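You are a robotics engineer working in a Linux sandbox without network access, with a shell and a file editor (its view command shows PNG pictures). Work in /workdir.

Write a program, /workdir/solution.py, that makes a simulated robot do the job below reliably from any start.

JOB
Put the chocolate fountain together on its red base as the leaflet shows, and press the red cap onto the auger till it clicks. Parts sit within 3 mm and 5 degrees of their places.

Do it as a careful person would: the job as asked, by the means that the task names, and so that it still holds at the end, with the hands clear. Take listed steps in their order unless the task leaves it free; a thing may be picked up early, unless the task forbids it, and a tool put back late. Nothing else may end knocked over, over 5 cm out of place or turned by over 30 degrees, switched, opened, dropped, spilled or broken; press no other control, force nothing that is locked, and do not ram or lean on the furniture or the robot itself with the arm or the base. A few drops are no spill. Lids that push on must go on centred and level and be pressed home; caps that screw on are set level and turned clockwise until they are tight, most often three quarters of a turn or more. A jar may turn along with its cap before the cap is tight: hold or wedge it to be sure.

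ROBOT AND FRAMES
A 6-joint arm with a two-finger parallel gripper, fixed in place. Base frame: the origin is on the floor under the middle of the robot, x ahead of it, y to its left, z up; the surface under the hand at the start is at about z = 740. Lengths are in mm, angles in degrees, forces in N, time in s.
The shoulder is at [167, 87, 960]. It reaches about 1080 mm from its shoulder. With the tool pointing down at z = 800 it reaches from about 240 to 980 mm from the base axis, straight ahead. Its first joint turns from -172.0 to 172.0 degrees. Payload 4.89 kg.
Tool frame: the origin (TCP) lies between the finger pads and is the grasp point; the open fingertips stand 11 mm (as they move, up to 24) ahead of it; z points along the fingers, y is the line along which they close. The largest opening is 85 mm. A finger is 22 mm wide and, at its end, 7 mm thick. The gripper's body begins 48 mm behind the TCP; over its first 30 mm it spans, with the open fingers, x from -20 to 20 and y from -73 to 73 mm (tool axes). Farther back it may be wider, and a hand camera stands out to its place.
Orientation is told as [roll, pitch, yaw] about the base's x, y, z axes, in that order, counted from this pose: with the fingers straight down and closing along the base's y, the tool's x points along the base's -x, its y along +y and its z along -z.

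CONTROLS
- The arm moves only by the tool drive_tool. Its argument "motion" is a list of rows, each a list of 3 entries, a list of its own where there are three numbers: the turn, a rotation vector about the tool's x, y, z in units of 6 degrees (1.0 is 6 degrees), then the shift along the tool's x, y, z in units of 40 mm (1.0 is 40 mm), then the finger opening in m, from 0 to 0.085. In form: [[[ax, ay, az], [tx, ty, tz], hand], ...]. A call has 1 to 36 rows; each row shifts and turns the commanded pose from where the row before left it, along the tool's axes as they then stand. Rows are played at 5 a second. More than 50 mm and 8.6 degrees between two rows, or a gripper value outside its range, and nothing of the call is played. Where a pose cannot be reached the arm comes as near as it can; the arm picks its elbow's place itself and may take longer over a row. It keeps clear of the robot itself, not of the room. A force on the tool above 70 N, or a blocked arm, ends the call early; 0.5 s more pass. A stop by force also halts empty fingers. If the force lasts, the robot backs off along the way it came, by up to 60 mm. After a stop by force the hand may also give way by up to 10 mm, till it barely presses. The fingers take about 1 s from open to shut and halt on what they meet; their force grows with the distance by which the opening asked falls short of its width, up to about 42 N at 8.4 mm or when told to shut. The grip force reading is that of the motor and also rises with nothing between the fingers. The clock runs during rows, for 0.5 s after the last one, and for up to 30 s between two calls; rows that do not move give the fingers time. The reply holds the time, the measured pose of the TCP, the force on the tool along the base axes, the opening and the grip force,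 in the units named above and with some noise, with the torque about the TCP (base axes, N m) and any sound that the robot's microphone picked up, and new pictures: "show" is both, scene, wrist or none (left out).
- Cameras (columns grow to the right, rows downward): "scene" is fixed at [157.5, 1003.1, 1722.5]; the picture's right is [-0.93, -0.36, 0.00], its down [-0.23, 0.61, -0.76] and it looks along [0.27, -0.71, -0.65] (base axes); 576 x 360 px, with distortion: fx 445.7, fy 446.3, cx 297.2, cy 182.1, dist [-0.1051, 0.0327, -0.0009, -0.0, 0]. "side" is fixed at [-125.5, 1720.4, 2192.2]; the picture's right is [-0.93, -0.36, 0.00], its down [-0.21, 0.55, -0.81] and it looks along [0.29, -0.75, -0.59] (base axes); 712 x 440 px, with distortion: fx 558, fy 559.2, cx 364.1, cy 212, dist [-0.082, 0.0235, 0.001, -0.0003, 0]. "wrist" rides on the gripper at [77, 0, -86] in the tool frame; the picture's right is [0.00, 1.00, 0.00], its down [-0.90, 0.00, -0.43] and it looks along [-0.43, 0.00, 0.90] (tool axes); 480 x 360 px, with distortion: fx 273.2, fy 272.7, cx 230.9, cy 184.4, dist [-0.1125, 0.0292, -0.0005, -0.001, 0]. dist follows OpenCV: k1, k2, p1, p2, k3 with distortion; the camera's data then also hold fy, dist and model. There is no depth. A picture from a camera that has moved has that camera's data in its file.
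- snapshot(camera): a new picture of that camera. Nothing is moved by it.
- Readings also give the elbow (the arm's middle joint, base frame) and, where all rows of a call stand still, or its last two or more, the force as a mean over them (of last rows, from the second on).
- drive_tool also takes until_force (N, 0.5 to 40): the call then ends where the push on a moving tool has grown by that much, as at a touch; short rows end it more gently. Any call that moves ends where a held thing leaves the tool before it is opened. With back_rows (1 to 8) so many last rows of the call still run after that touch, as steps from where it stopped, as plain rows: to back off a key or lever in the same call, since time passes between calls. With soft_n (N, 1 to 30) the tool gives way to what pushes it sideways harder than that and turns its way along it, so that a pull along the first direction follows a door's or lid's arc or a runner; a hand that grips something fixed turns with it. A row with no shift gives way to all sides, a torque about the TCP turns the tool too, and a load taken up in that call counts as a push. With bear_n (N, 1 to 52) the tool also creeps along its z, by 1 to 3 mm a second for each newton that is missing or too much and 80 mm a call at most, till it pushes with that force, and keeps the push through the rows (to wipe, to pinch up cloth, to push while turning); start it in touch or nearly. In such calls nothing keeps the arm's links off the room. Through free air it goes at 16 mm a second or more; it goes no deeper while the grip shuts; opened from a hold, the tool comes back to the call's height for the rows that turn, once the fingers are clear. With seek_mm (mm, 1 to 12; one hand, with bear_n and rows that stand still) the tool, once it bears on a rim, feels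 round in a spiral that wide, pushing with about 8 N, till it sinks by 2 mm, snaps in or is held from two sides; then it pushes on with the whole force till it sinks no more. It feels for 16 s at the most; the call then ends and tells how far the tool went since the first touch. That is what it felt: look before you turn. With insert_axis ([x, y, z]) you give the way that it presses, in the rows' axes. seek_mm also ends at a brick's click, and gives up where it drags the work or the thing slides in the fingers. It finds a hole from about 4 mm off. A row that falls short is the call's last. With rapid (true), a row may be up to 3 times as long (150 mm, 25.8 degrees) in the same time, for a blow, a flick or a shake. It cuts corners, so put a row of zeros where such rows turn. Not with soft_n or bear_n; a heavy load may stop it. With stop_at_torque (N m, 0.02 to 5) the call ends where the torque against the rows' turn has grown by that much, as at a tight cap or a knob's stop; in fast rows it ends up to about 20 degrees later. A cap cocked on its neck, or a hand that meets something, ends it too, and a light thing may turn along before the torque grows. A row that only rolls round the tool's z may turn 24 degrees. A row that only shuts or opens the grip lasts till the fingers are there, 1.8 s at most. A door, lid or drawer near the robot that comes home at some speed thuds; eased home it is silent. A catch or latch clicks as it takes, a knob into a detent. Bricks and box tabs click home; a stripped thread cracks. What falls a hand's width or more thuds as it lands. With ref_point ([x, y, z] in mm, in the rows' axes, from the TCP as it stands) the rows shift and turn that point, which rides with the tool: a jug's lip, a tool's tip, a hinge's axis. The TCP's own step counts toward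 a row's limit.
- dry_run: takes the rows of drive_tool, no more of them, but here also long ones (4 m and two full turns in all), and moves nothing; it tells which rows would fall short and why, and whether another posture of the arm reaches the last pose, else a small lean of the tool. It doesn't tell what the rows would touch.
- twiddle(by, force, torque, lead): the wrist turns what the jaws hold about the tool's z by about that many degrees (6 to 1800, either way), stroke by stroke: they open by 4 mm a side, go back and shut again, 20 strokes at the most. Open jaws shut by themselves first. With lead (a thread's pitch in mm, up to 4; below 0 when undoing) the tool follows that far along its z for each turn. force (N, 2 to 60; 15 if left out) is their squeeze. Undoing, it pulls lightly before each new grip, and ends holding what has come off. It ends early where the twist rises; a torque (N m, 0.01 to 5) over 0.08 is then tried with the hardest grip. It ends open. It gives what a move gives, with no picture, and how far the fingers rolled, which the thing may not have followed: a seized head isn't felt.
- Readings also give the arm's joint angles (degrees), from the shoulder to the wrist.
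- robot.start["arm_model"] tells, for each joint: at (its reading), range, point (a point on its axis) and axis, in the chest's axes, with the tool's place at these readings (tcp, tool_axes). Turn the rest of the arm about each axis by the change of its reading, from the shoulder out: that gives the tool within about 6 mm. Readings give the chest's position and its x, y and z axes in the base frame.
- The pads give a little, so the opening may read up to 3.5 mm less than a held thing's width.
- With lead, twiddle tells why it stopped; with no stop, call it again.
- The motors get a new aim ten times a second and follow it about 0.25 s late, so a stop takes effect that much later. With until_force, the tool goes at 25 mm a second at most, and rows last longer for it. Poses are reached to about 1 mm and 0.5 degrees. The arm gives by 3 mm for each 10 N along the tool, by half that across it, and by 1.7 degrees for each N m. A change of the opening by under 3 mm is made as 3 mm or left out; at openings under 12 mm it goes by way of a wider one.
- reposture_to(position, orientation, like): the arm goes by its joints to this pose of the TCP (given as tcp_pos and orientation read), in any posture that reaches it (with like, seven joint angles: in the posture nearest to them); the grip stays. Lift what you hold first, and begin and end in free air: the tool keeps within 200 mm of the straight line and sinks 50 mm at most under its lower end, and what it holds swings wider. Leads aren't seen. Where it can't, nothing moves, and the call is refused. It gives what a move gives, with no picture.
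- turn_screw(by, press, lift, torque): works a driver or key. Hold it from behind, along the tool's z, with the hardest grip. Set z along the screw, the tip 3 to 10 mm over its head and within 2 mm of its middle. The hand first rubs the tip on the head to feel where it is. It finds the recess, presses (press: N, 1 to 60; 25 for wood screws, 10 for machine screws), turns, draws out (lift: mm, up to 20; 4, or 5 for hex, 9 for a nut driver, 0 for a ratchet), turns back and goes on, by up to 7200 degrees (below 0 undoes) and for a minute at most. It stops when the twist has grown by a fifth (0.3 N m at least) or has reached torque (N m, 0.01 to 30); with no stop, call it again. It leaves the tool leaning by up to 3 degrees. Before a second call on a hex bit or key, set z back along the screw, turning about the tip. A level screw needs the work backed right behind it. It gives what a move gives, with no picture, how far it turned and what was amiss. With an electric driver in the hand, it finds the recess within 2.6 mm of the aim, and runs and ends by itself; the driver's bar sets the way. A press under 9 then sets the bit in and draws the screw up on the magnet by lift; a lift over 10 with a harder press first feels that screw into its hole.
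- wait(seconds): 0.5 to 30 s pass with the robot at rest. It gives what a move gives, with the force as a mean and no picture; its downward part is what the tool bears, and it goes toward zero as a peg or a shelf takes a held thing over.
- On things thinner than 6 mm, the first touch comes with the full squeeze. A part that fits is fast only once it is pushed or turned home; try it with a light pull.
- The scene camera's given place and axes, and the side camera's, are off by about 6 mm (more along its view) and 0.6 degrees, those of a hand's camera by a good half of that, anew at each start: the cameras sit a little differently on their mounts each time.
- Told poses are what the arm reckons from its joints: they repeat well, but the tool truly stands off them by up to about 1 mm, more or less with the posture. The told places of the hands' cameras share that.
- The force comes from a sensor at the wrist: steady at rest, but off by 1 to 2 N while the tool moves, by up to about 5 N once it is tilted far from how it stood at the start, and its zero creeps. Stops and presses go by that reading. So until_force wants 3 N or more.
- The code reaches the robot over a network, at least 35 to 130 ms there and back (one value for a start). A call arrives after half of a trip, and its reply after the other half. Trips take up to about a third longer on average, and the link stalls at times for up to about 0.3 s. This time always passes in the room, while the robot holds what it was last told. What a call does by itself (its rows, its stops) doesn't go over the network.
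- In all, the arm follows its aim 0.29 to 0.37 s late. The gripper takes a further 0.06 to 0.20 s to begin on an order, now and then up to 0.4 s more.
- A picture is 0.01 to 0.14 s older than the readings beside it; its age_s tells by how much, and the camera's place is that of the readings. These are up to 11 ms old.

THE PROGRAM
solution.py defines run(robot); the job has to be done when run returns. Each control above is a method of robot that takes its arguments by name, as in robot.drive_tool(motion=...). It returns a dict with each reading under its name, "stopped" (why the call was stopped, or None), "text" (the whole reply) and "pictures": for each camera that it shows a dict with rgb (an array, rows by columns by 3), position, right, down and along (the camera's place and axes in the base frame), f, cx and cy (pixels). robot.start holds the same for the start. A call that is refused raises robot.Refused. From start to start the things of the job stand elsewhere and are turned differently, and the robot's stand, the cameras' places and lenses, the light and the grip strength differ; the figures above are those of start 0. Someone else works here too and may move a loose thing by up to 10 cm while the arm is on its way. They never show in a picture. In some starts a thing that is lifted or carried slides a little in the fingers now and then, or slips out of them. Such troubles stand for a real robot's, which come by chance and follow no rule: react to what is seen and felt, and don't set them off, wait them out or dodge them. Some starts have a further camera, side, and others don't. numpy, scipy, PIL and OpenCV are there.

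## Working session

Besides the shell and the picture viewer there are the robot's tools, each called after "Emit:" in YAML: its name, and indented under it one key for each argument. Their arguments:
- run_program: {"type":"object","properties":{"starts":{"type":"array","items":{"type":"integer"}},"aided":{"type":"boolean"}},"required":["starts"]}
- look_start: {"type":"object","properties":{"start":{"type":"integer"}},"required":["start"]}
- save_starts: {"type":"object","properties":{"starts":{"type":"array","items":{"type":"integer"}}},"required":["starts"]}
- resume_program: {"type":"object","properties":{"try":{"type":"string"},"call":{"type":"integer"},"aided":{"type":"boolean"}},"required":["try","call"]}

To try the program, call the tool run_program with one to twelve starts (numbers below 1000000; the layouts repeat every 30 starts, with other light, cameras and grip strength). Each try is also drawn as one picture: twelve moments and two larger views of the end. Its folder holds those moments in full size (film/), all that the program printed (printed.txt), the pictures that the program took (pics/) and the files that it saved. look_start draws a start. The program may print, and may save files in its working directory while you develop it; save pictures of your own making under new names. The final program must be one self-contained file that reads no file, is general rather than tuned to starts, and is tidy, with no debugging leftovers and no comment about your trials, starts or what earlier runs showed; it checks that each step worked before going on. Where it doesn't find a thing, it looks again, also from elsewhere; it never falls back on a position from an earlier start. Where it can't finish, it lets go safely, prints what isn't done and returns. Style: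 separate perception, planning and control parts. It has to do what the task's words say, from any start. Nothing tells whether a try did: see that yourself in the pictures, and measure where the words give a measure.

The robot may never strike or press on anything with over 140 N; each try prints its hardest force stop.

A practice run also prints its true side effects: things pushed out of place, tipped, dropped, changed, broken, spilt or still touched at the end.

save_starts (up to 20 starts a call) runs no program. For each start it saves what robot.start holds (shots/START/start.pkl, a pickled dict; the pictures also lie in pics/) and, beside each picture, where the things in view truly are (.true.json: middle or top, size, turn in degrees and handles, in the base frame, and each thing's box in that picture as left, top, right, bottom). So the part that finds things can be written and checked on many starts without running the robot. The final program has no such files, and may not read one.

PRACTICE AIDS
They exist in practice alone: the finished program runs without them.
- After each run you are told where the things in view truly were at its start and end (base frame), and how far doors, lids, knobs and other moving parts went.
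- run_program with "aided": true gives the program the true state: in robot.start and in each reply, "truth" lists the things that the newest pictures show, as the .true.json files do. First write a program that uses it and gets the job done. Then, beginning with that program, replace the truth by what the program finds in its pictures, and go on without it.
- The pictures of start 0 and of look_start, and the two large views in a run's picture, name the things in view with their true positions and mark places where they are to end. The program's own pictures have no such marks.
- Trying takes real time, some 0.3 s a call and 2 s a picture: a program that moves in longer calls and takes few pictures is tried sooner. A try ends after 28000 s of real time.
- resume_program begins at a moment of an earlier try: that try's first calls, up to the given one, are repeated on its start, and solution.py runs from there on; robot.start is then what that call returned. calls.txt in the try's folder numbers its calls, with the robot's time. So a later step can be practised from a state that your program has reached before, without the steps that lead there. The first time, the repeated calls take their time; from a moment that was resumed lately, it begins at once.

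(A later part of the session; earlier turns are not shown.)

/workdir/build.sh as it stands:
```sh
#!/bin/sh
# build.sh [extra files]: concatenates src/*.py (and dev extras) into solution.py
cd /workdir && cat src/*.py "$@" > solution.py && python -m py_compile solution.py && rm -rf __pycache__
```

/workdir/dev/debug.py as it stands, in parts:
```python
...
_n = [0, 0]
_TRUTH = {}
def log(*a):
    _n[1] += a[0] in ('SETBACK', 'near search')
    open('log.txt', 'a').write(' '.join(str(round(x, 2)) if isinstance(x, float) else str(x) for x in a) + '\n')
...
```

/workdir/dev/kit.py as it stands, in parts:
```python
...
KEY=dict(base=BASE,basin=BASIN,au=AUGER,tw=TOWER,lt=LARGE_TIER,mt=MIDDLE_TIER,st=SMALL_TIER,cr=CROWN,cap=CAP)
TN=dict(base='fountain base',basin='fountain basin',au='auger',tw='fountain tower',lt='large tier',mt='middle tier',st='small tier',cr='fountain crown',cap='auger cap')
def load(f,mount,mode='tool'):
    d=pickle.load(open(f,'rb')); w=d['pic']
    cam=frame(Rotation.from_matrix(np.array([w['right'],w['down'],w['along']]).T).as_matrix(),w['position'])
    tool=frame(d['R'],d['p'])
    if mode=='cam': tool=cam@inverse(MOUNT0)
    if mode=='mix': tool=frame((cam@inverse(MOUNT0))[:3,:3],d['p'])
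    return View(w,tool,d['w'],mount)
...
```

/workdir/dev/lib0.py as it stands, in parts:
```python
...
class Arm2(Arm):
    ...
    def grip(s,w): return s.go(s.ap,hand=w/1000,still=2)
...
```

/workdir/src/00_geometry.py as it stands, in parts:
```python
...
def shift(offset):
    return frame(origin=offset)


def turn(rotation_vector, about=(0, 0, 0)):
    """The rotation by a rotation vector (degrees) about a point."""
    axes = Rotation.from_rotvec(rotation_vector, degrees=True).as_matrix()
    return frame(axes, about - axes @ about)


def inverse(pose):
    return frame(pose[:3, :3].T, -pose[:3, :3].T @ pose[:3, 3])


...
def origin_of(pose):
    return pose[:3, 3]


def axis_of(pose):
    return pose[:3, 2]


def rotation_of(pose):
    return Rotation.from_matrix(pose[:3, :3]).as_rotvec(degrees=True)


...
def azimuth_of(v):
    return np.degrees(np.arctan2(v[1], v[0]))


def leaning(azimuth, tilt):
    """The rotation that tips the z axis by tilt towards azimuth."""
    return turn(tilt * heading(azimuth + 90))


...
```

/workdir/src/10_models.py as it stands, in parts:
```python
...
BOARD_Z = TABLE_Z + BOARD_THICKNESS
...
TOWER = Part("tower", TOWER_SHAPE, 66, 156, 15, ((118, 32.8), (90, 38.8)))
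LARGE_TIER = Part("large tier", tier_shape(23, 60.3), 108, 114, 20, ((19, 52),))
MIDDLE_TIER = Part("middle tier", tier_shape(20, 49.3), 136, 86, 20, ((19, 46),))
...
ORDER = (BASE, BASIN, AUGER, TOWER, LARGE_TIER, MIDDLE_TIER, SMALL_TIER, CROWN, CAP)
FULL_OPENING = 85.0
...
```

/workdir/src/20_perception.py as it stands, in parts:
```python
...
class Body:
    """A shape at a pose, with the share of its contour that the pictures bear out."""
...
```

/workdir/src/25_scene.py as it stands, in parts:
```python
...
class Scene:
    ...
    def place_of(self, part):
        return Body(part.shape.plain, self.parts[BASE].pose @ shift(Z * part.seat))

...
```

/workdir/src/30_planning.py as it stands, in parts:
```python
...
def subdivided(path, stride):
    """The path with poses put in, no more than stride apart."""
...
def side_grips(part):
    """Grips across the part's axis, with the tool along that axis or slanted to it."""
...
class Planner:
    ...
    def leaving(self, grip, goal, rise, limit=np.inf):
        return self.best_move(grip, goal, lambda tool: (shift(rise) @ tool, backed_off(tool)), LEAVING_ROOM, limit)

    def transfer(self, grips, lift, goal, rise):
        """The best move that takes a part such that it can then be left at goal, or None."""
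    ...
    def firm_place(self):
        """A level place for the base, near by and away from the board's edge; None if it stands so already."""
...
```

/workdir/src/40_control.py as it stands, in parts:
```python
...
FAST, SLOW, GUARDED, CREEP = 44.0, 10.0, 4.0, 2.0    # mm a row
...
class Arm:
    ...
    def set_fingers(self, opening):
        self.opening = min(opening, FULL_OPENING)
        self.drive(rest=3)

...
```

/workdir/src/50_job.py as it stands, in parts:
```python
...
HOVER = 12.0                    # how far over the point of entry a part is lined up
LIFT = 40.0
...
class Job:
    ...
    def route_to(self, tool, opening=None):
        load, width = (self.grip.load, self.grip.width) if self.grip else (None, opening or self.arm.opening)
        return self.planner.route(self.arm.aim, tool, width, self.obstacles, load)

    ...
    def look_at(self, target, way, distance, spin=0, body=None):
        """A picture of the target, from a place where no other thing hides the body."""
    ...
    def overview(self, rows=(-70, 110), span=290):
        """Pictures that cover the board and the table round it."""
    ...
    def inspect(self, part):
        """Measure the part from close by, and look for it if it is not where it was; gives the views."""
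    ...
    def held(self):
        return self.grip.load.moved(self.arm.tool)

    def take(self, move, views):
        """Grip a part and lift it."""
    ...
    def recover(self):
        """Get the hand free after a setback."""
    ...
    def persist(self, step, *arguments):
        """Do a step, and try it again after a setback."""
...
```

```bash
cd /workdir && for s in 0 10 17; do echo "=== $s"; grep -v '^   #' runs/013_start$s/log.txt | grep -v MOUNT | cut -c1-200 | tail -42; done
```

```text
=== 0
  stack 0.42 [-0.02  0.4  -0.16]
hover 1.32 [ 2.3  -1.13 -2.52] [-0.1  -0.25 -0.05]
gap 1.82
inspect middle tier [510.96  81.68 901.11] [-0. -0.  1.] [0.47 0.48] moved [ 0.06 -0.74  0.81]
  stack 0.55 [ 0.17  0.48 -0.06]
misfit middle tier [1.2  0.87 0.22]
inspect small tier [ 736.55 -321.13  761.25] [ 0.11 -0.1   0.99] [0.55 0.69] moved [0.2  0.01 0.11]
pre-grasp 0.64 [ 0.02 -0.07  0.05] slant [ 0.  0. -1.] 0.2
SETBACK the arm was stopped on its way
DROPPED at [ 715.47 -283.75 1039.47]
near search (array([ 763.33, -328.93,  753.98]), array([ 0.03,  0.01, -1.  ]), np.float64(0.536610928015871))
inspect small tier [ 763.3  -328.73  754.59] [ 0.02  0.01 -1.  ] [0.63 0.58] moved [-0.03  0.21  0.61]
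SETBACK the small tier is out of the fingers' reach
inspect small tier [ 763.32 -328.6   754.67] [ 0.02  0.01 -1.  ] [0.59 0.64] moved [0.01 0.13 0.09]
SETBACK the small tier is out of the fingers' reach
inspect small tier [ 763.39 -328.63  754.55] [ 0.02  0.01 -1.  ] [0.66 0.57] moved [ 0.07 -0.03 -0.12]
SETBACK the small tier is out of the fingers' reach
Traceback (most recent call last):
  File "solution.py", line 1572, in run
    try: _run(Spy(robot))
         ~~~~^^^^^^^^^^^^
  File "solution.py", line 1542, in run
    Job(robot).run()
    ~~~~~~~~~~~~~~^^
  File "solution.py", line 1533, in run
    self.persist(self.install, part)
    ~~~~~~~~~~~~^^^^^^^^^^^^^^^^^^^^
  File "solution.py", line 1440, in persist
    self.recover()
    ~~~~~~~~~~~~^^
  File "solution.py", line 1427, in recover
    self.arm.drive(rest=3)
    ~~~~~~~~~~~~~~^^^^^^^^
  File "solution.py", line 1072, in drive
    self.reading = self.robot.drive_tool(motion=rows, show=show if len(poses) <= 1 else "none", **options)
                   ~~~~~~~~~~~~~~~~~~~~~^^^^^^^^^^^^^^^^^^^^^^^^^^^^^^^^^^^^^^^^^^^^^^^^^^^^^^^^^^^^^^^^^^
  File "solution.py", line 1564, in call
    if d.get('t', 0) > 720 or _n[1] > 6: raise SystemError('dev limit')
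                                         ^^^^^^^^^^^^^^^^^^^^^^^^^^^^^^
SystemError: dev limit

cpu 36.94
=== 10
near search (array([513.12, 172.02, 766.68]), array([ 0.14,  0.09, -0.99]), np.float64(0.027770725546907175))
on top [526.02  61.38 928.43] 0.36
Traceback (most recent call last):
  File "solution.py", line 1572, in run
    try: _run(Spy(robot))
         ~~~~^^^^^^^^^^^^
  File "solution.py", line 1542, in run
    Job(robot).run()
    ~~~~~~~~~~~~~~^^
  File "solution.py", line 1533, in run
    self.persist(self.install, part)
    ~~~~~~~~~~~~^^^^^^^^^^^^^^^^^^^^
  File "solution.py", line 1443, in persist
    return step(*arguments)
  File "solution.py", line 1471, in install
    views = self.inspect(part)
  File "solution.py", line 1258, in inspect
    self.find(part, scene.parts.get(part, scene.board).middle)
    ~~~~~~~~~^^^^^^^^^^^^^^^^^^^^^^^^^^^^^^^^^^^^^^^^^^^^^^^^^
  File "solution.py", line 1250, in find
    self.search(part, self.overview(), fallen=True)
                      ~~~~~~~~~~~~~^^
  File "solution.py", line 1172, in overview
    views.append(self.look_at(target, axis_of(leaning(180, 14)), 420))
                 ~~~~~~~~~~~~^^^^^^^^^^^^^^^^^^^^^^^^^^^^^^^^^^^^^^^^
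  File "solution.py", line 1163, in look_at
    return self.look_from(path)
           ~~~~~~~~~~~~~~^^^^^^
  File "solution.py", line 1147, in look_from
    view = self.arm.look(path)
  File "solution.py", line 1103, in look
    if self.drive(path, rest=3, show="wrist"):
       ~~~~~~~~~~^^^^^^^^^^^^^^^^^^^^^^^^^^^^
  File "solution.py", line 1072, in drive
    self.reading = self.robot.drive_tool(motion=rows, show=show if len(poses) <= 1 else "none", **options)
                   ~~~~~~~~~~~~~~~~~~~~~^^^^^^^^^^^^^^^^^^^^^^^^^^^^^^^^^^^^^^^^^^^^^^^^^^^^^^^^^^^^^^^^^^
  File "solution.py", line 1564, in call
    if d.get('t', 0) > 720 or _n[1] > 6: raise SystemError('dev limit')
                                         ^^^^^^^^^^^^^^^^^^^^^^^^^^^^^^
SystemError: dev limit

cpu 47.66
=== 17
inspect auger [503.84 -13.24 895.96] [0.01 0.   1.  ] [0.46 0.46] moved [-0.56  0.47  0.42]
  stack 0.7 [-0.29  0.25 -0.05]
misfit auger [0.34 0.47 0.38]
inspect tower [699.88 205.02 820.43] [0.01 0.   1.  ] [0.43 0.44] moved [ 0.68  0.1  -0.73]
pre-grasp 0.43 [0.01 0.04 0.09] slant [ 0.  0. -1.] 0.2
SETBACK the arm was stopped on its way
DROPPED at [ 700.14  206.26 1090.51]
near search (array([759.58,  96.63, 764.79]), array([ 0.13,  0.99, -0.07]), np.float64(0.12901048287246544))
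search tower (array([ 436.14, -126.99,  805.23]), array([-0.02, -0.18,  0.98]), 0.12)
near search (array([612.46,  -9.98, 777.94]), array([-0.18,  0.98,  0.13]), np.float64(0.08401776782999384))
search tower None
SETBACK the tower is not to be found
near search (array([611.78, -10.96, 781.15]), array([-0.17,  0.98,  0.08]), np.float64(0.09017002710798117))
search tower None
near search (array([611.68, -11.12, 781.09]), array([-0.16,  0.98,  0.08]), np.float64(0.09773669911062095))
search tower (array([ 436.34, -147.89,  804.45]), array([-0.02, -0.02,  1.  ]), 0.11)
SETBACK the tower is not to be found
Traceback (most recent call last):
  File "solution.py", line 1572, in run
    try: _run(Spy(robot))
         ~~~~^^^^^^^^^^^^
  File "solution.py", line 1542, in run
    Job(robot).run()
    ~~~~~~~~~~~~~~^^
  File "solution.py", line 1533, in run
    self.persist(self.install, part)
    ~~~~~~~~~~~~^^^^^^^^^^^^^^^^^^^^
  File "solution.py", line 1440, in persist
    self.recover()
    ~~~~~~~~~~~~^^
  File "solution.py", line 1427, in recover
    self.arm.drive(rest=3)
    ~~~~~~~~~~~~~~^^^^^^^^
  File "solution.py", line 1072, in drive
    self.reading = self.robot.drive_tool(motion=rows, show=show if len(poses) <= 1 else "none", **options)
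                   ~~~~~~~~~~~~~~~~~~~~~^^^^^^^^^^^^^^^^^^^^^^^^^^^^^^^^^^^^^^^^^^^^^^^^^^^^^^^^^^^^^^^^^^
  File "solution.py", line 1564, in call
    if d.get('t', 0) > 720 or _n[1] > 6: raise SystemError('dev limit')
                                         ^^^^^^^^^^^^^^^^^^^^^^^^^^^^^^
SystemError: dev limit

cpu 101.16
```

```bash
cd /workdir && for d in runs/01[123]_start*; do n=$(grep -c -i 'left the\|slipped\|leaves' $d/log.txt); if [ $n -gt 0 ]; then echo "== $d"; grep -i -B2 'left the\|leaves' $d/log.txt | cut -c1-230 | tail -8; fi; done
```

```text
== runs/011_start11
  slid/swung 0.55 0.71
load 0.71 [0.31 0.72 0.28] 0.99
   #21 90.0 6  [651.0, 303.9, 862.2] [0.1, -0.9, 25.8] F [-0.5, -0.1, -0.5] w 0.0 stopped in row 6: the held thing left the tool; the commanded pose is now the measured one 
--
   #31 114.3 3  [802.4, 526.8, 779.0] [-0.3, -24.8, 30.6] F [0.2, 1.2, 0.7] w 58.7  
   #32 115.8 4  [802.1, 526.5, 819.3] [-0.3, -24.8, 30.6] F [0.4, 0.7, -2.8] w 58.7  
   #33 117.8 16  [786.0, 504.6, 918.6] [-0.3, -25.1, 29.7] F [0.2, 0.1, -0.2] w 0.0 stopped in row 4: the held thing left the tool; the commanded pose is now the measured one 
== runs/012_start12
   #79 240.2 3  [544.7, -108.3, 791.1] [-0.4, 44.9, -22.6] F [-1.2, -2.0, 1.1] w 52.4  
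   #80 241.7 4  [544.1, -108.0, 830.9] [-0.5, 44.9, -22.7] F [-1.6, -1.8, 0.5] w 52.4  
   #81 243.7 19  [545.0, -107.5, 1011.9] [-0.5, 44.6, -22.6] F [-1.6, -1.7, 1.4] w 9.6 stopped in row 5: the held thing left the tool; the commanded pose is now the measured one {'heard': 'thud'}
== runs/012_start7
   #61 200.5 3  [651.2, -322.0, 790.5] [0.2, 44.2, -78.7] F [2.2, -1.4, 2.7] w 52.5  
   #62 202.1 4  [651.1, -321.8, 830.0] [0.1, 44.2, -78.7] F [1.9, -0.4, 0.1] w 52.5  
   #63 204.3 19  [650.1, -320.8, 1050.3] [0.2, 44.0, -78.8] F [2.3, -0.4, 2.1] w 6.3 stopped in row 6: the held thing left the tool; the commanded pose is now the measured one {'heard': 'thud'}
== runs/013_start0
   #57 183.7 3  [559.2, -314.8, 791.3] [0.3, 44.6, -43.4] F [0.3, 0.6, 0.1] w 52.0  
   #58 185.1 4  [558.9, -314.7, 831.1] [0.3, 44.6, -43.4] F [0.0, 1.2, -1.3] w 52.0  
   #59 190.0 22  [519.3, 82.9, 1024.3] [-0.1, 44.6, 6.6] F [0.0, 0.7, -0.2] w 18.0 stopped in row 20: the held thing left the tool; the commanded pose is now the measured one 
--
   #83 258.0 3  [739.5, -324.3, 787.4] [0.2, 8.4, -42.6] F [-0.6, 0.1, 0.2] w 40.5  
   #84 259.4 4  [739.3, -324.3, 827.2] [0.2, 8.4, -42.6] F [0.3, -0.2, -0.5] w 40.5  
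   #85 261.9 22  [718.7, -286.4, 1065.6] [0.2, 7.8, -39.8] F [-0.2, 0.3, 0.1] w 0.0 stopped in row 8: the held thing left the tool; the commanded pose is now the measured one {'heard': 'thud'}
== runs/013_start17
   #57 174.1 3  [701.0, 205.6, 891.2] [0.1, 0.1, 8.9] F [0.0, -0.3, 0.6] w 32.5  
   #58 175.6 4  [700.4, 205.6, 931.3] [0.1, 0.0, 8.9] F [-0.3, 0.3, -1.7] w 32.5  
   #59 177.8 19  [701.0, 206.3, 1161.6] [0.0, -0.1, 8.9] F [-0.3, -0.1, 0.2] w 0.0 stopped in row 6: the held thing left the tool; the commanded pose is now the measured one {'heard': 'thud'}
== runs/013_start23
   #58 196.0 3  [460.4, -220.9, 790.1] [6.5, 39.3, -40.8] F [0.3, -0.1, 0.9] w 52.0  
   #59 197.5 4  [460.2, -220.7, 829.5] [6.5, 39.6, -40.8] F [0.1, -0.5, -1.0] w 52.0  
   #60 199.4 22  [460.2, -220.5, 963.4] [6.5, 39.4, -40.8] F [-0.4, 0.2, 0.0] w 9.9 stopped in row 4: the held thing left the tool; the commanded pose is now the measured one 
```

```bash
cd /workdir && python - <<'E'
import pickle,glob
r=pickle.load(open(sorted(glob.glob('runs/013_start17/p*.pkl'))[-8],'rb'))
for t in r['truth']: print(t)
E
cat > dev/dropper.py <<'E'


def _drop_run(self):
    arm, scene = self.arm, self.scene
    rng = np.random.default_rng(int(abs(arm.robot.start['tcp_pos'][0] * 1000 + arm.robot.start['tcp_pos'][1] * 10)))
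    self.persist(self.survey)
    if self.planner.firm_place():
        self.persist(self.level_base)
    k = int(rng.choice([2, 2, 2, 3, 3, 3, 4, 6]))
    log('K', k)
    for part in ORDER[1:k]:
        self.persist(self.install, part)
    todo = list(ORDER[k:])
    for part in todo:
        try:
            _n[1] = 0
            views = self.inspect(part)
            goal = scene.place_of(part)
            rise = goal.axis * (part.entry + HOVER)
            move = self.planner.transfer(side_grips(part), LIFT * Z, goal, rise)
            if not move:
                log('SKIP', part.name); continue
            self.take(move, views)
            path = self.route_to(self.planner.leaving(self.grip, goal, rise).before)
            poses = subdivided([arm.aim, *path], FAST)
            n = int(rng.integers(3, 9)) if rng.random() < 0.5 else int(rng.integers(3, len(poses)))
            n = min(n, len(poses) - 1)
            poses = poses[:n + 1]
            poses[-1] = poses[-1] @ turn(rng.normal(size=3) * 2.0)
            poses = subdivided(poses, FAST + 1)
            steps = [inverse(a) @ b for a, b in zip(poses, poses[1:])][:34]
            rows = [[(rotation_of(s) / 6).tolist(), (origin_of(s) / 40).tolist(), 0.0] for s in steps]
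            op = min(self.grip.width + 14, 85) / 1000
            rows[-1][2] = op
            rows += [[[0, 0, 0], [0, 0, 0], op]] * 2
            arm.reading = arm.robot.drive_tool(motion=rows, show='none')
            arm.aim = arm.tool; arm.opening = op * 1000
            at = self.held.middle
            log('PROVOKED', part.name, n, at)
            self.grip = None
            old = scene.parts.pop(part)
            arm.set_fingers(FULL_OPENING)
            scene.clutter = part.shape.height
            spot = np.array([*at[:2], BOARD_Z])
            views = [self.look_at(spot, axis_of(leaning(azimuth_of(spot) + way, 20)), 380) for way in (120, 240)]
            views += self.overview()
            scene.clutter = 0.0
            log('DROPVIEWS', part.name, _TRUTH.get(_TN[part.name]))
            pickle.dump(dict(part=part.name, at=at, built=[p.name for p in scene.built], parts={p.name: b.pose for p, b in scene.parts.items()},
                             board=scene.board.pose, leaflet=scene.leaflet and scene.leaflet.pose, last=_n[0], old=old.pose), open('drop%03d.pkl' % _n[0], 'wb'))
            t = _TRUTH[_TN[part.name]]
            scene.parts[part] = Body(part.shape, shift(t['centre']) @ leaning(t['yaw'], t['tilt']) @ shift(-part.shape.middle))
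        except Setback as e:
            log('SETBACK', e)
            self.recover()
_TN = {'base': 'fountain base', 'basin': 'fountain basin', 'auger': 'auger', 'tower': 'fountain tower', 'large tier': 'large tier', 'middle tier': 'middle tier', 'small tier': 'small tier', 'crown': 'fountain crown', 'cap': 'auger cap'}
Job.run = _drop_run
E
./build.sh dev/debug.py dev/dropper.py && echo ok
```

```text
{'name': 'fountain base', 'centre': [504.0, -13.0, 793.0], 'size': [130.0, 130.0, 88.0], 'yaw': -11.0, 'tilt': 0, 'foot_top_z': [749.0, 837.0]}
{'name': 'fountain basin', 'centre': [504.0, -14.0, 829.0], 'size': [160.0, 160.0, 36.0], 'yaw': -116.0, 'tilt': 0, 'foot_top_z': [811.0, 847.0]}
{'name': 'auger', 'centre': [504.0, -13.0, 895.0], 'size': [24.0, 24.0, 152.0], 'yaw': -105.0, 'tilt': 0, 'foot_top_z': [819.0, 971.0]}
{'name': 'fountain tower', 'centre': [778.0, 203.0, 807.0], 'size': [51.0, 51.0, 142.0], 'yaw': -95.0, 'tilt': 58, 'foot_top_z': [746.0, 868.0]}
{'name': 'large tier', 'centre': [532.0, -394.0, 762.0], 'size': [120.0, 120.0, 30.0], 'yaw': -52.0, 'tilt': 7, 'foot_top_z': [737.0, 788.0]}
{'name': 'middle tier', 'centre': [585.0, -140.0, 764.0], 'size': [98.0, 98.0, 30.0], 'yaw': 98.0, 'tilt': 0, 'foot_top_z': [749.0, 779.0]}
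{'name': 'small tier', 'centre': [724.0, -334.0, 764.0], 'size': [76.0, 76.0, 30.0], 'yaw': 129.0, 'tilt': 0, 'foot_top_z': [749.0, 779.0]}
{'name': 'fountain crown', 'centre': [616.0, 26.0, 760.0], 'size': [54.0, 54.0, 22.0], 'yaw': -19.0, 'tilt': 0, 'foot_top_z': [749.0, 771.0]}
{'name': 'auger cap', 'centre': [759.0, 131.0, 751.0], 'size': [22.0, 22.0, 28.0], 'yaw': 44.0, 'tilt': 90, 'foot_top_z': [740.0, 762.0]}
{'name': 'dark draining board', 'centre': [605.0, 0.0, 754.0], 'size': [760.0, 280.0, 29.0], 'yaw': -90.0, 'tilt': 0, 'foot_top_z': [740.0, 769.0]}
{'name': 'fountain leaflet', 'centre': [891.0, 0.0, 873.0], 'size': [420.0, 193.0, 265.0], 'yaw': -90.0, 'tilt': 0, 'foot_top_z': [740.0, 1005.0]}
ok
```

Emit:
run_program:
  starts: [200,201,202,203,204,205,207,208,209,211,198,216]
  aided: true

```text
start 200: the program ran to its end; ended at 430 s after 142 calls; force stops 0; side effects: none; picture: runs/014_start200/film.png
truly, at the start (base frame, mm): fountain base middle [604.0, 261.0, 793.0], turned -67.0 degrees; fountain basin middle [578.0, 575.0, 767.0], turned 155.0 degrees; auger middle [750.0, 337.0, 825.0], turned -88.0 degrees; fountain tower middle [748.0, 417.0, 820.0], turned -88.0 degrees; large tier middle [564.0, -98.0, 764.0], turned 102.0 degrees; middle tier middle [622.0, 75.0, 764.0], turned -82.0 degrees; small tier middle [766.0, -182.0, 762.0], turned 21.0 degrees; fountain crown middle [746.0, 205.0, 760.0], turned -105.0 degrees; auger cap middle [725.0, 136.0, 760.0], turned 133.0 degrees
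truly, at the end (base frame, mm): fountain base middle [604.0, 261.0, 793.0], turned -67.0 degrees; fountain basin middle [605.0, 262.0, 829.0], turned 134.0 degrees; auger middle [625.0, 209.0, 855.0], turned 8.0 degrees; fountain tower middle [604.0, 305.0, 863.0], turned -60.0 degrees; large tier middle [640.0, 80.0, 777.0], turned 130.0 degrees; middle tier middle [627.0, 74.0, 764.0], turned -84.0 degrees; small tier middle [735.0, -113.0, 764.0], turned 39.0 degrees; fountain crown middle [762.0, 171.0, 760.0], turned 160.0 degrees; auger cap middle [813.0, 102.0, 751.0], turned -2.0 degrees; fountain leaflet middle [934.0, 184.0, 873.0], turned -94.0 degrees; dark draining board middle [659.0, 209.0, 754.0], turned -88.0 degrees

start 201: the program ran to its end; ended at 404 s after 139 calls; force stops 0; side effects: none; picture: runs/014_start201/film.png
truly, at the start (base frame, mm): fountain base middle [525.0, 261.0, 793.0], turned 113.0 degrees; fountain basin middle [565.0, 548.0, 767.0], turned -117.0 degrees; auger middle [693.0, 323.0, 825.0], turned -90.0 degrees; fountain tower middle [711.0, 197.0, 820.0], turned 117.0 degrees; large tier middle [487.0, -104.0, 764.0], turned 147.0 degrees; middle tier middle [565.0, 53.0, 764.0], turned -85.0 degrees; small tier middle [722.0, -85.0, 764.0], turned -108.0 degrees; fountain crown middle [732.0, 101.0, 760.0], turned -90.0 degrees; auger cap middle [736.0, 319.0, 760.0], turned -31.0 degrees
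truly, at the end (base frame, mm): fountain base middle [525.0, 261.0, 793.0], turned 113.0 degrees; fountain basin middle [525.0, 261.0, 829.0], turned -144.0 degrees; auger middle [615.0, 292.0, 825.0], turned -87.0 degrees; fountain tower middle [789.0, 200.0, 804.0], turned 103.0 degrees; large tier middle [473.0, 60.0, 764.0], turned 162.0 degrees; middle tier middle [573.0, 99.0, 764.0], turned -93.0 degrees; small tier middle [663.0, 22.0, 764.0], turned -100.0 degrees; fountain crown middle [604.0, 135.0, 768.0], turned 112.0 degrees; auger cap middle [779.0, 217.0, 751.0], turned 13.0 degrees; fountain leaflet middle [896.0, 146.0, 873.0], turned -91.0 degrees; dark draining board middle [597.0, 198.0, 754.0], turned -90.0 degrees

start 202: the program ran to its end; ended at 384 s after 117 calls; force stops 0; side effects: none; picture: runs/014_start202/film.png
truly, at the start (base frame, mm): fountain base middle [587.0, 137.0, 793.0], turned -126.0 degrees; fountain basin middle [663.0, 370.0, 767.0], turned -73.0 degrees; auger middle [803.0, 246.0, 825.0], turned -95.0 degrees; fountain tower middle [809.0, 325.0, 820.0], turned -95.0 degrees; large tier middle [597.0, -184.0, 764.0], turned -150.0 degrees; middle tier middle [616.0, -21.0, 764.0], turned -95.0 degrees; small tier middle [810.0, -161.0, 764.0], turned -130.0 degrees; fountain crown middle [788.0, 140.0, 760.0], turned 80.0 degrees; auger cap middle [848.0, 22.0, 751.0], turned 15.0 degrees; dark draining board middle [698.0, 128.0, 754.0], turned -95.0 degrees
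truly, at the end (base frame, mm): fountain base middle [587.0, 137.0, 793.0], turned -126.0 degrees; fountain basin middle [587.0, 138.0, 829.0], turned -99.0 degrees; auger middle [586.0, 137.0, 895.0], turned -144.0 degrees; fountain tower middle [587.0, 138.0, 886.0], turned -104.0 degrees; large tier middle [586.0, 138.0, 872.0], turned -120.0 degrees; middle tier middle [586.0, 138.0, 900.0], turned -54.0 degrees; small tier middle [656.0, 55.0, 764.0], turned -113.0 degrees; fountain crown middle [831.0, 202.0, 760.0], turned -104.0 degrees; auger cap middle [848.0, 22.0, 751.0], turned 15.0 degrees; fountain leaflet middle [996.0, 199.0, 873.0], turned -92.0 degrees; dark draining board middle [698.0, 128.0, 754.0], turned -95.0 degrees

start 203: the program ran to its end; ended at 396 s after 125 calls; force stops 0; side effects: none; picture: runs/014_start203/film.png
truly, at the start (base frame, mm): fountain base middle [497.0, 175.0, 793.0], turned 17.0 degrees; fountain basin middle [489.0, 446.0, 767.0], turned 28.0 degrees; auger middle [694.0, 232.0, 825.0], turned -88.0 degrees; fountain tower middle [797.0, 77.0, 808.0], turned -82.0 degrees; large tier middle [459.0, -216.0, 762.0], turned 52.0 degrees; middle tier middle [542.0, -24.0, 764.0], turned 29.0 degrees; small tier middle [751.0, -271.0, 761.0], turned 65.0 degrees; fountain crown middle [671.0, 171.0, 760.0], turned 169.0 degrees; auger cap middle [686.0, -63.0, 760.0], turned 130.0 degrees; dark draining board middle [603.0, 104.0, 754.0], turned -88.0 degrees; fountain leaflet middle [894.0, 81.0, 873.0], turned -89.0 degrees
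truly, at the end (base frame, mm): fountain base middle [497.0, 175.0, 793.0], turned 17.0 degrees; fountain basin middle [496.0, 175.0, 829.0], turned -2.0 degrees; auger middle [497.0, 175.0, 895.0], turned -93.0 degrees; fountain tower middle [495.0, 175.0, 886.0], turned -80.0 degrees; large tier middle [453.0, -220.0, 762.0], turned 62.0 degrees; middle tier middle [529.0, 46.0, 764.0], turned 40.0 degrees; small tier middle [774.0, -291.0, 760.0], turned 70.0 degrees; fountain crown middle [632.0, 172.0, 760.0], turned 163.0 degrees; auger cap middle [670.0, -119.0, 760.0], turned -3.0 degrees; dark draining board middle [603.0, 104.0, 754.0], turned -88.0 degrees; fountain leaflet middle [894.0, 81.0, 873.0], turned -89.0 degrees

start 204: the program ran to its end; ended at 340 s after 113 calls; force stops 0; side effects: none; picture: runs/014_start204/film.png
truly, at the start (base frame, mm): fountain base middle [566.0, 85.0, 793.0], turned -87.0 degrees; fountain basin middle [468.0, 275.0, 767.0], turned 69.0 degrees; auger middle [699.0, 217.0, 825.0], turned -87.0 degrees; fountain tower middle [721.0, 64.0, 820.0], turned -89.0 degrees; large tier middle [538.0, -261.0, 764.0], turned 151.0 degrees; middle tier middle [497.0, -69.0, 764.0], turned 82.0 degrees; small tier middle [725.0, -280.0, 764.0], turned -22.0 degrees; fountain crown middle [636.0, -24.0, 760.0], turned 12.0 degrees; auger cap middle [662.0, 137.0, 760.0], turned -140.0 degrees; dark draining board middle [611.0, 88.0, 754.0], turned -87.0 degrees; fountain leaflet middle [892.0, 84.0, 873.0], turned -91.0 degrees
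truly, at the end (base frame, mm): fountain base middle [566.0, 85.0, 793.0], turned -87.0 degrees; fountain basin middle [566.0, 84.0, 829.0], turned 41.0 degrees; auger middle [566.0, 85.0, 895.0], turned -101.0 degrees; fountain tower middle [722.0, 64.0, 820.0], turned -91.0 degrees; large tier middle [538.0, -261.0, 764.0], turned 148.0 degrees; middle tier middle [354.0, -97.0, 755.0], turned -28.0 degrees; small tier middle [727.0, -170.0, 764.0], turned -54.0 degrees; fountain crown middle [617.0, -3.0, 760.0], turned 53.0 degrees; auger cap middle [664.0, 136.0, 760.0], turned -20.0 degrees; dark draining board middle [611.0, 88.0, 754.0], turned -87.0 degrees; fountain leaflet middle [892.0, 84.0, 873.0], turned -91.0 degrees

start 205: the program ran to its end; ended at 393 s after 135 calls; force stops 0; side effects: none; picture: runs/014_start205/film.png
truly, at the start (base frame, mm): fountain base middle [719.0, 131.0, 793.0], turned -90.0 degrees; fountain basin middle [717.0, 328.0, 767.0], turned -4.0 degrees; auger middle [860.0, 255.0, 825.0], turned -90.0 degrees; fountain tower middle [860.0, 335.0, 820.0], turned -90.0 degrees; large tier middle [661.0, -194.0, 764.0], turned 178.0 degrees; middle tier middle [650.0, -13.0, 764.0], turned -17.0 degrees; small tier middle [835.0, -151.0, 764.0], turned -174.0 degrees; fountain crown middle [895.0, 22.0, 760.0], turned -13.0 degrees; auger cap middle [875.0, 161.0, 760.0], turned -116.0 degrees; dark draining board middle [764.0, 131.0, 754.0], turned -90.0 degrees
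truly, at the end (base frame, mm): fountain base middle [719.0, 131.0, 793.0], turned -90.0 degrees; fountain basin middle [720.0, 131.0, 829.0], turned -27.0 degrees; auger middle [719.0, 131.0, 895.0], turned -89.0 degrees; fountain tower middle [698.0, 388.0, 774.0], turned 179.0 degrees; large tier middle [666.0, -197.0, 764.0], turned 177.0 degrees; middle tier middle [548.0, -12.0, 755.0], turned -14.0 degrees; small tier middle [835.0, -152.0, 764.0], turned -165.0 degrees; fountain crown middle [818.0, 0.0, 760.0], turned -35.0 degrees; auger cap middle [734.0, 86.0, 831.0], turned 168.0 degrees; dark draining board middle [764.0, 131.0, 754.0], turned -90.0 degrees; fountain leaflet middle [1046.0, 158.0, 873.0], turned -90.0 degrees

start 207: the program ran to its end; ended at 371 s after 128 calls; force stops 0; side effects: none; picture: runs/014_start207/film.png
truly, at the start (base frame, mm): fountain base middle [572.0, 249.0, 793.0], turned -87.0 degrees; fountain basin middle [634.0, 563.0, 767.0], turned 17.0 degrees; auger middle [706.0, 381.0, 825.0], turned -87.0 degrees; fountain tower middle [600.0, 369.0, 820.0], turned 27.0 degrees; large tier middle [537.0, -96.0, 764.0], turned -146.0 degrees; middle tier middle [518.0, 101.0, 764.0], turned 28.0 degrees; small tier middle [751.0, -77.0, 764.0], turned -99.0 degrees; fountain crown middle [736.0, 213.0, 760.0], turned -33.0 degrees; auger cap middle [708.0, 292.0, 760.0], turned 129.0 degrees
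truly, at the end (base frame, mm): fountain base middle [572.0, 249.0, 793.0], turned -87.0 degrees; fountain basin middle [573.0, 249.0, 829.0], turned -6.0 degrees; auger middle [663.0, 246.0, 761.0], turned 13.0 degrees; fountain tower middle [696.0, 345.0, 775.0], turned 85.0 degrees; large tier middle [544.0, -24.0, 764.0], turned -136.0 degrees; middle tier middle [392.0, 105.0, 755.0], turned 43.0 degrees; small tier middle [669.0, 73.0, 764.0], turned -90.0 degrees; fountain crown middle [737.0, 214.0, 760.0], turned -36.0 degrees; auger cap middle [706.0, 292.0, 760.0], turned -170.0 degrees; fountain leaflet middle [897.0, 229.0, 873.0], turned -89.0 degrees; dark draining board middle [617.0, 251.0, 754.0], turned -87.0 degrees

start 208: the program ran to its end; ended at 357 s after 121 calls; force stops 0; side effects: ft cap is still touched; picture: runs/014_start208/film.png
truly, at the start (base frame, mm): fountain base middle [660.0, 84.0, 793.0], turned 138.0 degrees; fountain basin middle [624.0, 300.0, 767.0], turned -155.0 degrees; auger middle [861.0, 186.0, 825.0], turned -91.0 degrees; fountain tower middle [890.0, 125.0, 820.0], turned -20.0 degrees; large tier middle [683.0, -275.0, 764.0], turned -40.0 degrees; middle tier middle [735.0, -98.0, 764.0], turned -11.0 degrees; small tier middle [861.0, -327.0, 763.0], turned 28.0 degrees; fountain crown middle [883.0, -136.0, 760.0], turned 94.0 degrees; auger cap middle [900.0, -49.0, 760.0], turned -129.0 degrees; dark draining board middle [765.0, 62.0, 754.0], turned -91.0 degrees
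truly, at the end (base frame, mm): fountain base middle [660.0, 84.0, 793.0], turned 138.0 degrees; fountain basin middle [660.0, 84.0, 829.0], turned -169.0 degrees; auger middle [815.0, 71.0, 761.0], turned 60.0 degrees; fountain tower middle [890.0, 125.0, 820.0], turned -21.0 degrees; large tier middle [669.0, -182.0, 764.0], turned -22.0 degrees; middle tier middle [734.0, -92.0, 764.0], turned -16.0 degrees; small tier middle [761.0, -85.0, 780.0], turned 37.0 degrees; fountain crown middle [742.0, 18.0, 760.0], turned 87.0 degrees; auger cap middle [899.0, -50.0, 800.0], turned -129.0 degrees; fountain leaflet middle [1045.0, 47.0, 873.0], turned -91.0 degrees; dark draining board middle [765.0, 62.0, 754.0], turned -91.0 degrees
raceback (most recent call last):
  File "solution.py", line 1572, in run
    try: _run(Spy(robot))
         ~~~~^^^^^^^^^^^^
  File "solution.py", line 1542, in run
    Job(robot).run()
    ~~~~~~~~~~~~~~^^
  File "solution.py", line 1599, in _drop_run
    poses = subdivided([arm.aim, *path], FAST)
                       ^^^^^^^^^^^^^^^^
TypeError: Value after * must be an iterable, not NoneType

start 209: the program ran to its end; ended at 415 s after 126 calls; force stops 0; side effects: none; picture: runs/014_start209/film.png
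truly, at the start (base frame, mm): fountain base middle [722.0, 240.0, 793.0], turned -103.0 degrees; fountain basin middle [681.0, 486.0, 767.0], turned -14.0 degrees; auger middle [851.0, 275.0, 825.0], turned -91.0 degrees; fountain tower middle [863.0, 373.0, 820.0], turned 101.0 degrees; large tier middle [696.0, -230.0, 764.0], turned 118.0 degrees; middle tier middle [706.0, 1.0, 764.0], turned -113.0 degrees; small tier middle [857.0, -182.0, 764.0], turned 168.0 degrees; fountain crown middle [822.0, -3.0, 760.0], turned 49.0 degrees; auger cap middle [888.0, 216.0, 760.0], turned 145.0 degrees
truly, at the end (base frame, mm): fountain base middle [722.0, 240.0, 793.0], turned -103.0 degrees; fountain basin middle [722.0, 239.0, 829.0], turned -32.0 degrees; auger middle [722.0, 240.0, 895.0], turned -86.0 degrees; fountain tower middle [722.0, 239.0, 886.0], turned 94.0 degrees; large tier middle [722.0, 239.0, 872.0], turned 153.0 degrees; middle tier middle [722.0, 240.0, 900.0], turned -118.0 degrees; small tier middle [858.0, -181.0, 764.0], turned 162.0 degrees; fountain crown middle [816.0, 0.0, 760.0], turned 50.0 degrees; auger cap middle [681.0, 2.0, 760.0], turned 155.0 degrees; fountain leaflet middle [1025.0, 97.0, 873.0], turned -92.0 degrees; dark draining board middle [755.0, 151.0, 754.0], turned -91.0 degrees

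start 211: the program ran to its end; ended at 424 s after 135 calls; force stops 0; side effects: none; picture: runs/014_start211/film.png
truly, at the start (base frame, mm): fountain base middle [633.0, 59.0, 793.0], turned -40.0 degrees; fountain basin middle [744.0, 407.0, 767.0], turned -48.0 degrees; auger middle [849.0, 171.0, 825.0], turned -92.0 degrees; fountain tower middle [850.0, 33.0, 820.0], turned 22.0 degrees; large tier middle [624.0, -314.0, 761.0], turned -80.0 degrees; middle tier middle [653.0, -152.0, 764.0], turned -7.0 degrees; small tier middle [893.0, -241.0, 762.0], turned -102.0 degrees; fountain crown middle [801.0, -167.0, 760.0], turned 176.0 degrees; auger cap middle [891.0, 180.0, 760.0], turned 147.0 degrees
truly, at the end (base frame, mm): fountain base middle [633.0, 59.0, 793.0], turned -40.0 degrees; fountain basin middle [634.0, 60.0, 829.0], turned -80.0 degrees; auger middle [672.0, 35.0, 877.0], turned -124.0 degrees; fountain tower middle [900.0, 22.0, 792.0], turned 60.0 degrees; large tier middle [615.0, -312.0, 761.0], turned -87.0 degrees; middle tier middle [758.0, -231.0, 764.0], turned 163.0 degrees; small tier middle [736.0, -129.0, 774.0], turned 142.0 degrees; fountain crown middle [793.0, -167.0, 760.0], turned -104.0 degrees; auger cap middle [933.0, 154.0, 751.0], turned 180.0 degrees; fountain leaflet middle [1041.0, 58.0, 873.0], turned -93.0 degrees; dark draining board middle [750.0, 49.0, 754.0], turned -92.0 degrees

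start 198: the program ran to its end; ended at 408 s after 135 calls; force stops 0; side effects: none; picture: runs/014_start198/film.png
truly, at the start (base frame, mm): fountain base middle [779.0, 218.0, 793.0], turned 71.0 degrees; fountain basin middle [723.0, 460.0, 767.0], turned 72.0 degrees; auger middle [902.0, 243.0, 825.0], turned -90.0 degrees; fountain tower middle [902.0, 323.0, 820.0], turned -90.0 degrees; large tier middle [697.0, -231.0, 763.0], turned 70.0 degrees; middle tier middle [747.0, -33.0, 764.0], turned 14.0 degrees; small tier middle [934.0, -261.0, 761.0], turned -15.0 degrees; fountain crown middle [943.0, -25.0, 760.0], turned -18.0 degrees; auger cap middle [865.0, 107.0, 760.0], turned 81.0 degrees
truly, at the end (base frame, mm): fountain base middle [779.0, 218.0, 793.0], turned 71.0 degrees; fountain basin middle [779.0, 219.0, 829.0], turned 48.0 degrees; auger middle [779.0, 219.0, 895.0], turned -84.0 degrees; fountain tower middle [815.0, 386.0, 775.0], turned -126.0 degrees; large tier middle [709.0, -158.0, 764.0], turned 74.0 degrees; middle tier middle [751.0, 49.0, 764.0], turned -7.0 degrees; small tier middle [869.0, -6.0, 764.0], turned 12.0 degrees; fountain crown middle [732.0, -99.0, 767.0], turned 32.0 degrees; auger cap middle [845.0, 125.0, 760.0], turned 99.0 degrees

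start 216: the program ran to its end; ended at 427 s after 151 calls; force stops 0; side effects: ft middle was dropped, not set down; ft tower was dropped, not set down; ft large was dropped, not set down; picture: runs/014_start216/film.png
truly, at the start (base frame, mm): fountain base middle [596.0, 296.0, 793.0], turned 136.0 degrees; fountain basin middle [649.0, 542.0, 767.0], turned -59.0 degrees; auger middle [792.0, 313.0, 825.0], turned -88.0 degrees; fountain tower middle [782.0, 384.0, 820.0], turned -34.0 degrees; large tier middle [593.0, -160.0, 763.0], turned 11.0 degrees; middle tier middle [616.0, 12.0, 764.0], turned -53.0 degrees; small tier middle [769.0, -155.0, 764.0], turned -68.0 degrees; fountain crown middle [792.0, 209.0, 760.0], turned 1.0 degrees; auger cap middle [752.0, -5.0, 760.0], turned 134.0 degrees
truly, at the end (base frame, mm): fountain base middle [596.0, 296.0, 793.0], turned 136.0 degrees; fountain basin middle [596.0, 296.0, 829.0], turned -79.0 degrees; auger middle [596.0, 296.0, 895.0], turned -133.0 degrees; fountain tower middle [885.0, 415.0, 766.0], turned -81.0 degrees; large tier middle [562.0, -178.0, 761.0], turned 7.0 degrees; middle tier middle [628.0, 87.0, 764.0], turned -47.0 degrees; small tier middle [782.0, 130.0, 774.0], turned 138.0 degrees; fountain crown middle [794.0, 209.0, 760.0], turned -11.0 degrees; auger cap middle [591.0, 16.0, 760.0], turned 84.0 degrees; fountain leaflet middle [995.0, 193.0, 873.0], turned -90.0 degrees; dark draining board middle [701.0, 185.0, 754.0], turned -88.0 degrees
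```

```bash
cd /workdir && python - <<'E'
import glob,re,ast
for d in sorted(glob.glob('runs/014_start*')):
    print('==',d[9:],end=' ')
    for l in open(d+'/log.txt'):
        if l.startswith('K '): print(l.strip())
        if l.startswith('PROVOKED'): at=l[l.index('['):].strip()
        if l.startswith('DROPVIEWS'):
            t=ast.literal_eval(l[l.index('{'):]); print('  ',t['name'][-11:].ljust(11),at.ljust(26),t['centre'],'tilt',t['tilt'])
        if l.startswith(('SETBACK','SKIP','DROPPED')) or 'left the' in l: print('     !',l.strip()[:170])
E
```

```text
== start198 K 3
   ntain tower [905.62 325.05 977.55]     [815.0, 386.0, 775.0] tilt 90
   large tier  [ 709.82 -154.17 1039.03]  [709.0, -158.0, 764.0] tilt 0
   middle tier [ 756.25   53.06 1037.69]  [751.0, 49.0, 764.0] tilt 0
   small tier  [ 855.74  -20.84 1038.58]  [869.0, -6.0, 764.0] tilt 0
   ntain crown [ 829.24  -21.21 1033.97]  [732.0, -99.0, 767.0] tilt 22
   auger cap   [ 751.19  112.8  1026.09]  [845.0, 125.0, 760.0] tilt 90
== start200 K 2
   auger       [607.37 262.81 966.16]     [609.0, 264.0, 896.0] tilt 9
   ntain tower [ 543.34  245.01 1093.84]  [604.0, 305.0, 863.0] tilt 86
   large tier  [ 587.22  101.67 1038.16]  [640.0, 79.0, 777.0] tilt 13
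     ! SETBACK the middle tier is not to be found
   small tier  [ 738.59 -106.93 1039.3 ]  [735.0, -113.0, 764.0] tilt 0
   ntain crown [746.71 205.04 917.5 ]     [762.0, 171.0, 760.0] tilt 180
   auger cap   [635.44 119.71 999.24]     [813.0, 102.0, 751.0] tilt 90
== start201 K 2
   auger       [633.99 299.82 966.8 ]     [616.0, 290.0, 825.0] tilt 11
   ntain tower [ 712.23  199.58 1054.16]  [789.0, 201.0, 804.0] tilt 50
   large tier  [504.6   77.51 901.33]     [496.0, 66.0, 778.0] tilt 18
   middle tier [550.28 121.75 997.89]     [573.0, 99.0, 764.0] tilt 0
   small tier  [656.06  29.82 867.95]     [663.0, 22.0, 764.0] tilt 0
   ntain crown [595.28 206.75 930.02]     [604.0, 135.0, 768.0] tilt 27
   auger cap   [720.92 314.02 989.47]     [779.0, 217.0, 751.0] tilt 90
== start202 K 6
     ! SETBACK the large tier has moved
   small tier  [ 610.78  104.98 1038.5 ]  [656.0, 55.0, 764.0] tilt 0
   ntain crown [ 630.98  136.96 1032.94]  [831.0, 202.0, 760.0] tilt 180
     ! SKIP cap
== start203 K 4
   large tier  [ 458.96 -217.86  998.78]  [453.0, -220.0, 762.0] tilt 7
   middle tier [ 528.58   41.87 1038.18]  [529.0, 46.0, 764.0] tilt 0
   small tier  [ 749.36 -270.17  960.16]  [774.0, -291.0, 760.0] tilt 7
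   ntain crown [ 613.28  172.43 1034.11]  [632.0, 172.0, 760.0] tilt 0
     ! SETBACK the fingers did not close on the cap
== start204 K 3
     ! #45 149.0 4  [720.7, 65.0, 930.6] [0.2, -0.1, -13.7] F [-0.3, 0.7, -0.5] w 0.0 stopped in row 4: the held thing left the tool; the commanded pose is now the measured one
     ! SETBACK the tower did not come up
     ! DROPPED at [721.23  65.1  859.52]
   large tier  [ 538.33 -261.49 1000.39]  [538.0, -261.0, 764.0] tilt 0
   middle tier [ 533.36   16.11 1039.26]  [354.0, -97.0, 755.0] tilt 180
   small tier  [ 698.56 -219.62 1040.36]  [727.0, -170.0, 764.0] tilt 180
   ntain crown [ 612.81   12.27 1035.18]  [617.0, -3.0, 760.0] tilt 180
     ! SKIP cap
== start205 K 3
   ntain tower [ 691.07  205.74 1133.95]  [698.0, 388.0, 774.0] tilt 90
   large tier  [ 662.9  -194.97  960.28]  [666.0, -197.0, 764.0] tilt 0
   middle tier [615.86 -13.55 922.1 ]     [548.0, -12.0, 755.0] tilt 0
   small tier  [ 834.96 -150.59  921.83]  [835.0, -152.0, 764.0] tilt 0
   ntain crown [ 836.8    57.6  1035.52]  [818.0, 0.0, 760.0] tilt 180
   auger cap   [ 744.48  134.88 1028.38]  [734.0, 86.0, 831.0] tilt 74
== start207 K 2
   auger       [635.21 311.57 966.69]     [662.0, 249.0, 761.0] tilt 90
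   ntain tower [ 599.6   366.37 1055.18]  [696.0, 345.0, 775.0] tilt 90
   large tier  [545.59  -8.51 852.77]     [544.0, -24.0, 764.0] tilt 0
   middle tier [403.22 112.45 869.15]     [392.0, 105.0, 755.0] tilt 0
   small tier  [661.94  85.51 901.68]     [669.0, 73.0, 764.0] tilt 0
   ntain crown [736.87 214.22 916.98]     [737.0, 214.0, 760.0] tilt 0
     ! SETBACK there is no place to look from
== start208 K 2
   auger       [728.02 116.35 966.29]     [771.0, -6.0, 761.0] tilt 90
     ! #49 165.3 4  [890.0, 124.3, 931.3] [0.1, 0.2, 4.7] F [-0.2, -0.4, -0.2] w 0.0 stopped in row 4: the held thing left the tool; the commanded pose is now the measured one
     ! SETBACK the tower did not come up
     ! DROPPED at [890.58 124.47 859.78]
   large tier  [ 676.72 -156.01  869.21]  [669.0, -182.0, 764.0] tilt 0
   middle tier [729.2  -82.25 998.35]     [734.0, -92.0, 764.0] tilt 0
   small tier  [744.28 -85.94 917.83]     [761.0, -85.0, 780.0] tilt 28
   ntain crown [735.41  10.73 929.18]     [742.0, 18.0, 760.0] tilt 0
== start209 K 6
   small tier  [ 856.18 -180.4   961.25]  [858.0, -181.0, 764.0] tilt 0
   ntain crown [821.7   -2.39 995.41]     [816.0, 0.0, 760.0] tilt 0
   auger cap   [ 870.83  216.94 1037.1 ]  [681.0, 2.0, 760.0] tilt 90
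== start211 K 2
   auger       [632.37  60.35 965.85]     [640.0, 61.0, 896.0] tilt 9
   ntain tower [800.72  28.22 977.33]     [900.0, 22.0, 792.0] tilt 73
   large tier  [ 625.14 -313.98  920.62]  [615.0, -312.0, 761.0] tilt 6
   middle tier [ 639.41  -13.15 1038.71]  [758.0, -231.0, 764.0] tilt 180
   small tier  [ 852.77 -190.71 1039.18]  [748.0, -163.0, 771.0] tilt 155
   ntain crown [ 754.31 -156.58  917.57]  [793.0, -167.0, 760.0] tilt 0
     ! SKIP cap
== start216 K 3
     ! #20 84.2 13  [644.7, 525.9, 917.7] [0.0, -0.3, 25.6] F [-0.2, 0.1, -0.4] w 20.3 stopped in row 4: the held thing left the tool; the commanded pose is now the measured one
     ! SETBACK the arm was stopped on its way
     ! DROPPED at [644.92 525.79 908.13]
   ntain tower [ 685.61  342.8  1135.03]  [885.0, 415.0, 766.0] tilt 98
   large tier  [ 593.65 -158.86 1038.6 ]  [562.0, -178.0, 761.0] tilt 5
   middle tier [ 610.95   75.54 1039.61]  [628.0, 87.0, 764.0] tilt 0
   small tier  [ 725.73  -40.4  1039.23]  [782.0, 130.0, 774.0] tilt 126
   ntain crown [791.4  209.75 996.32]     [794.0, 209.0, 760.0] tilt 0
   auger cap   [645.3   38.59 824.39]     [591.0, 16.0, 760.0] tilt 90
```

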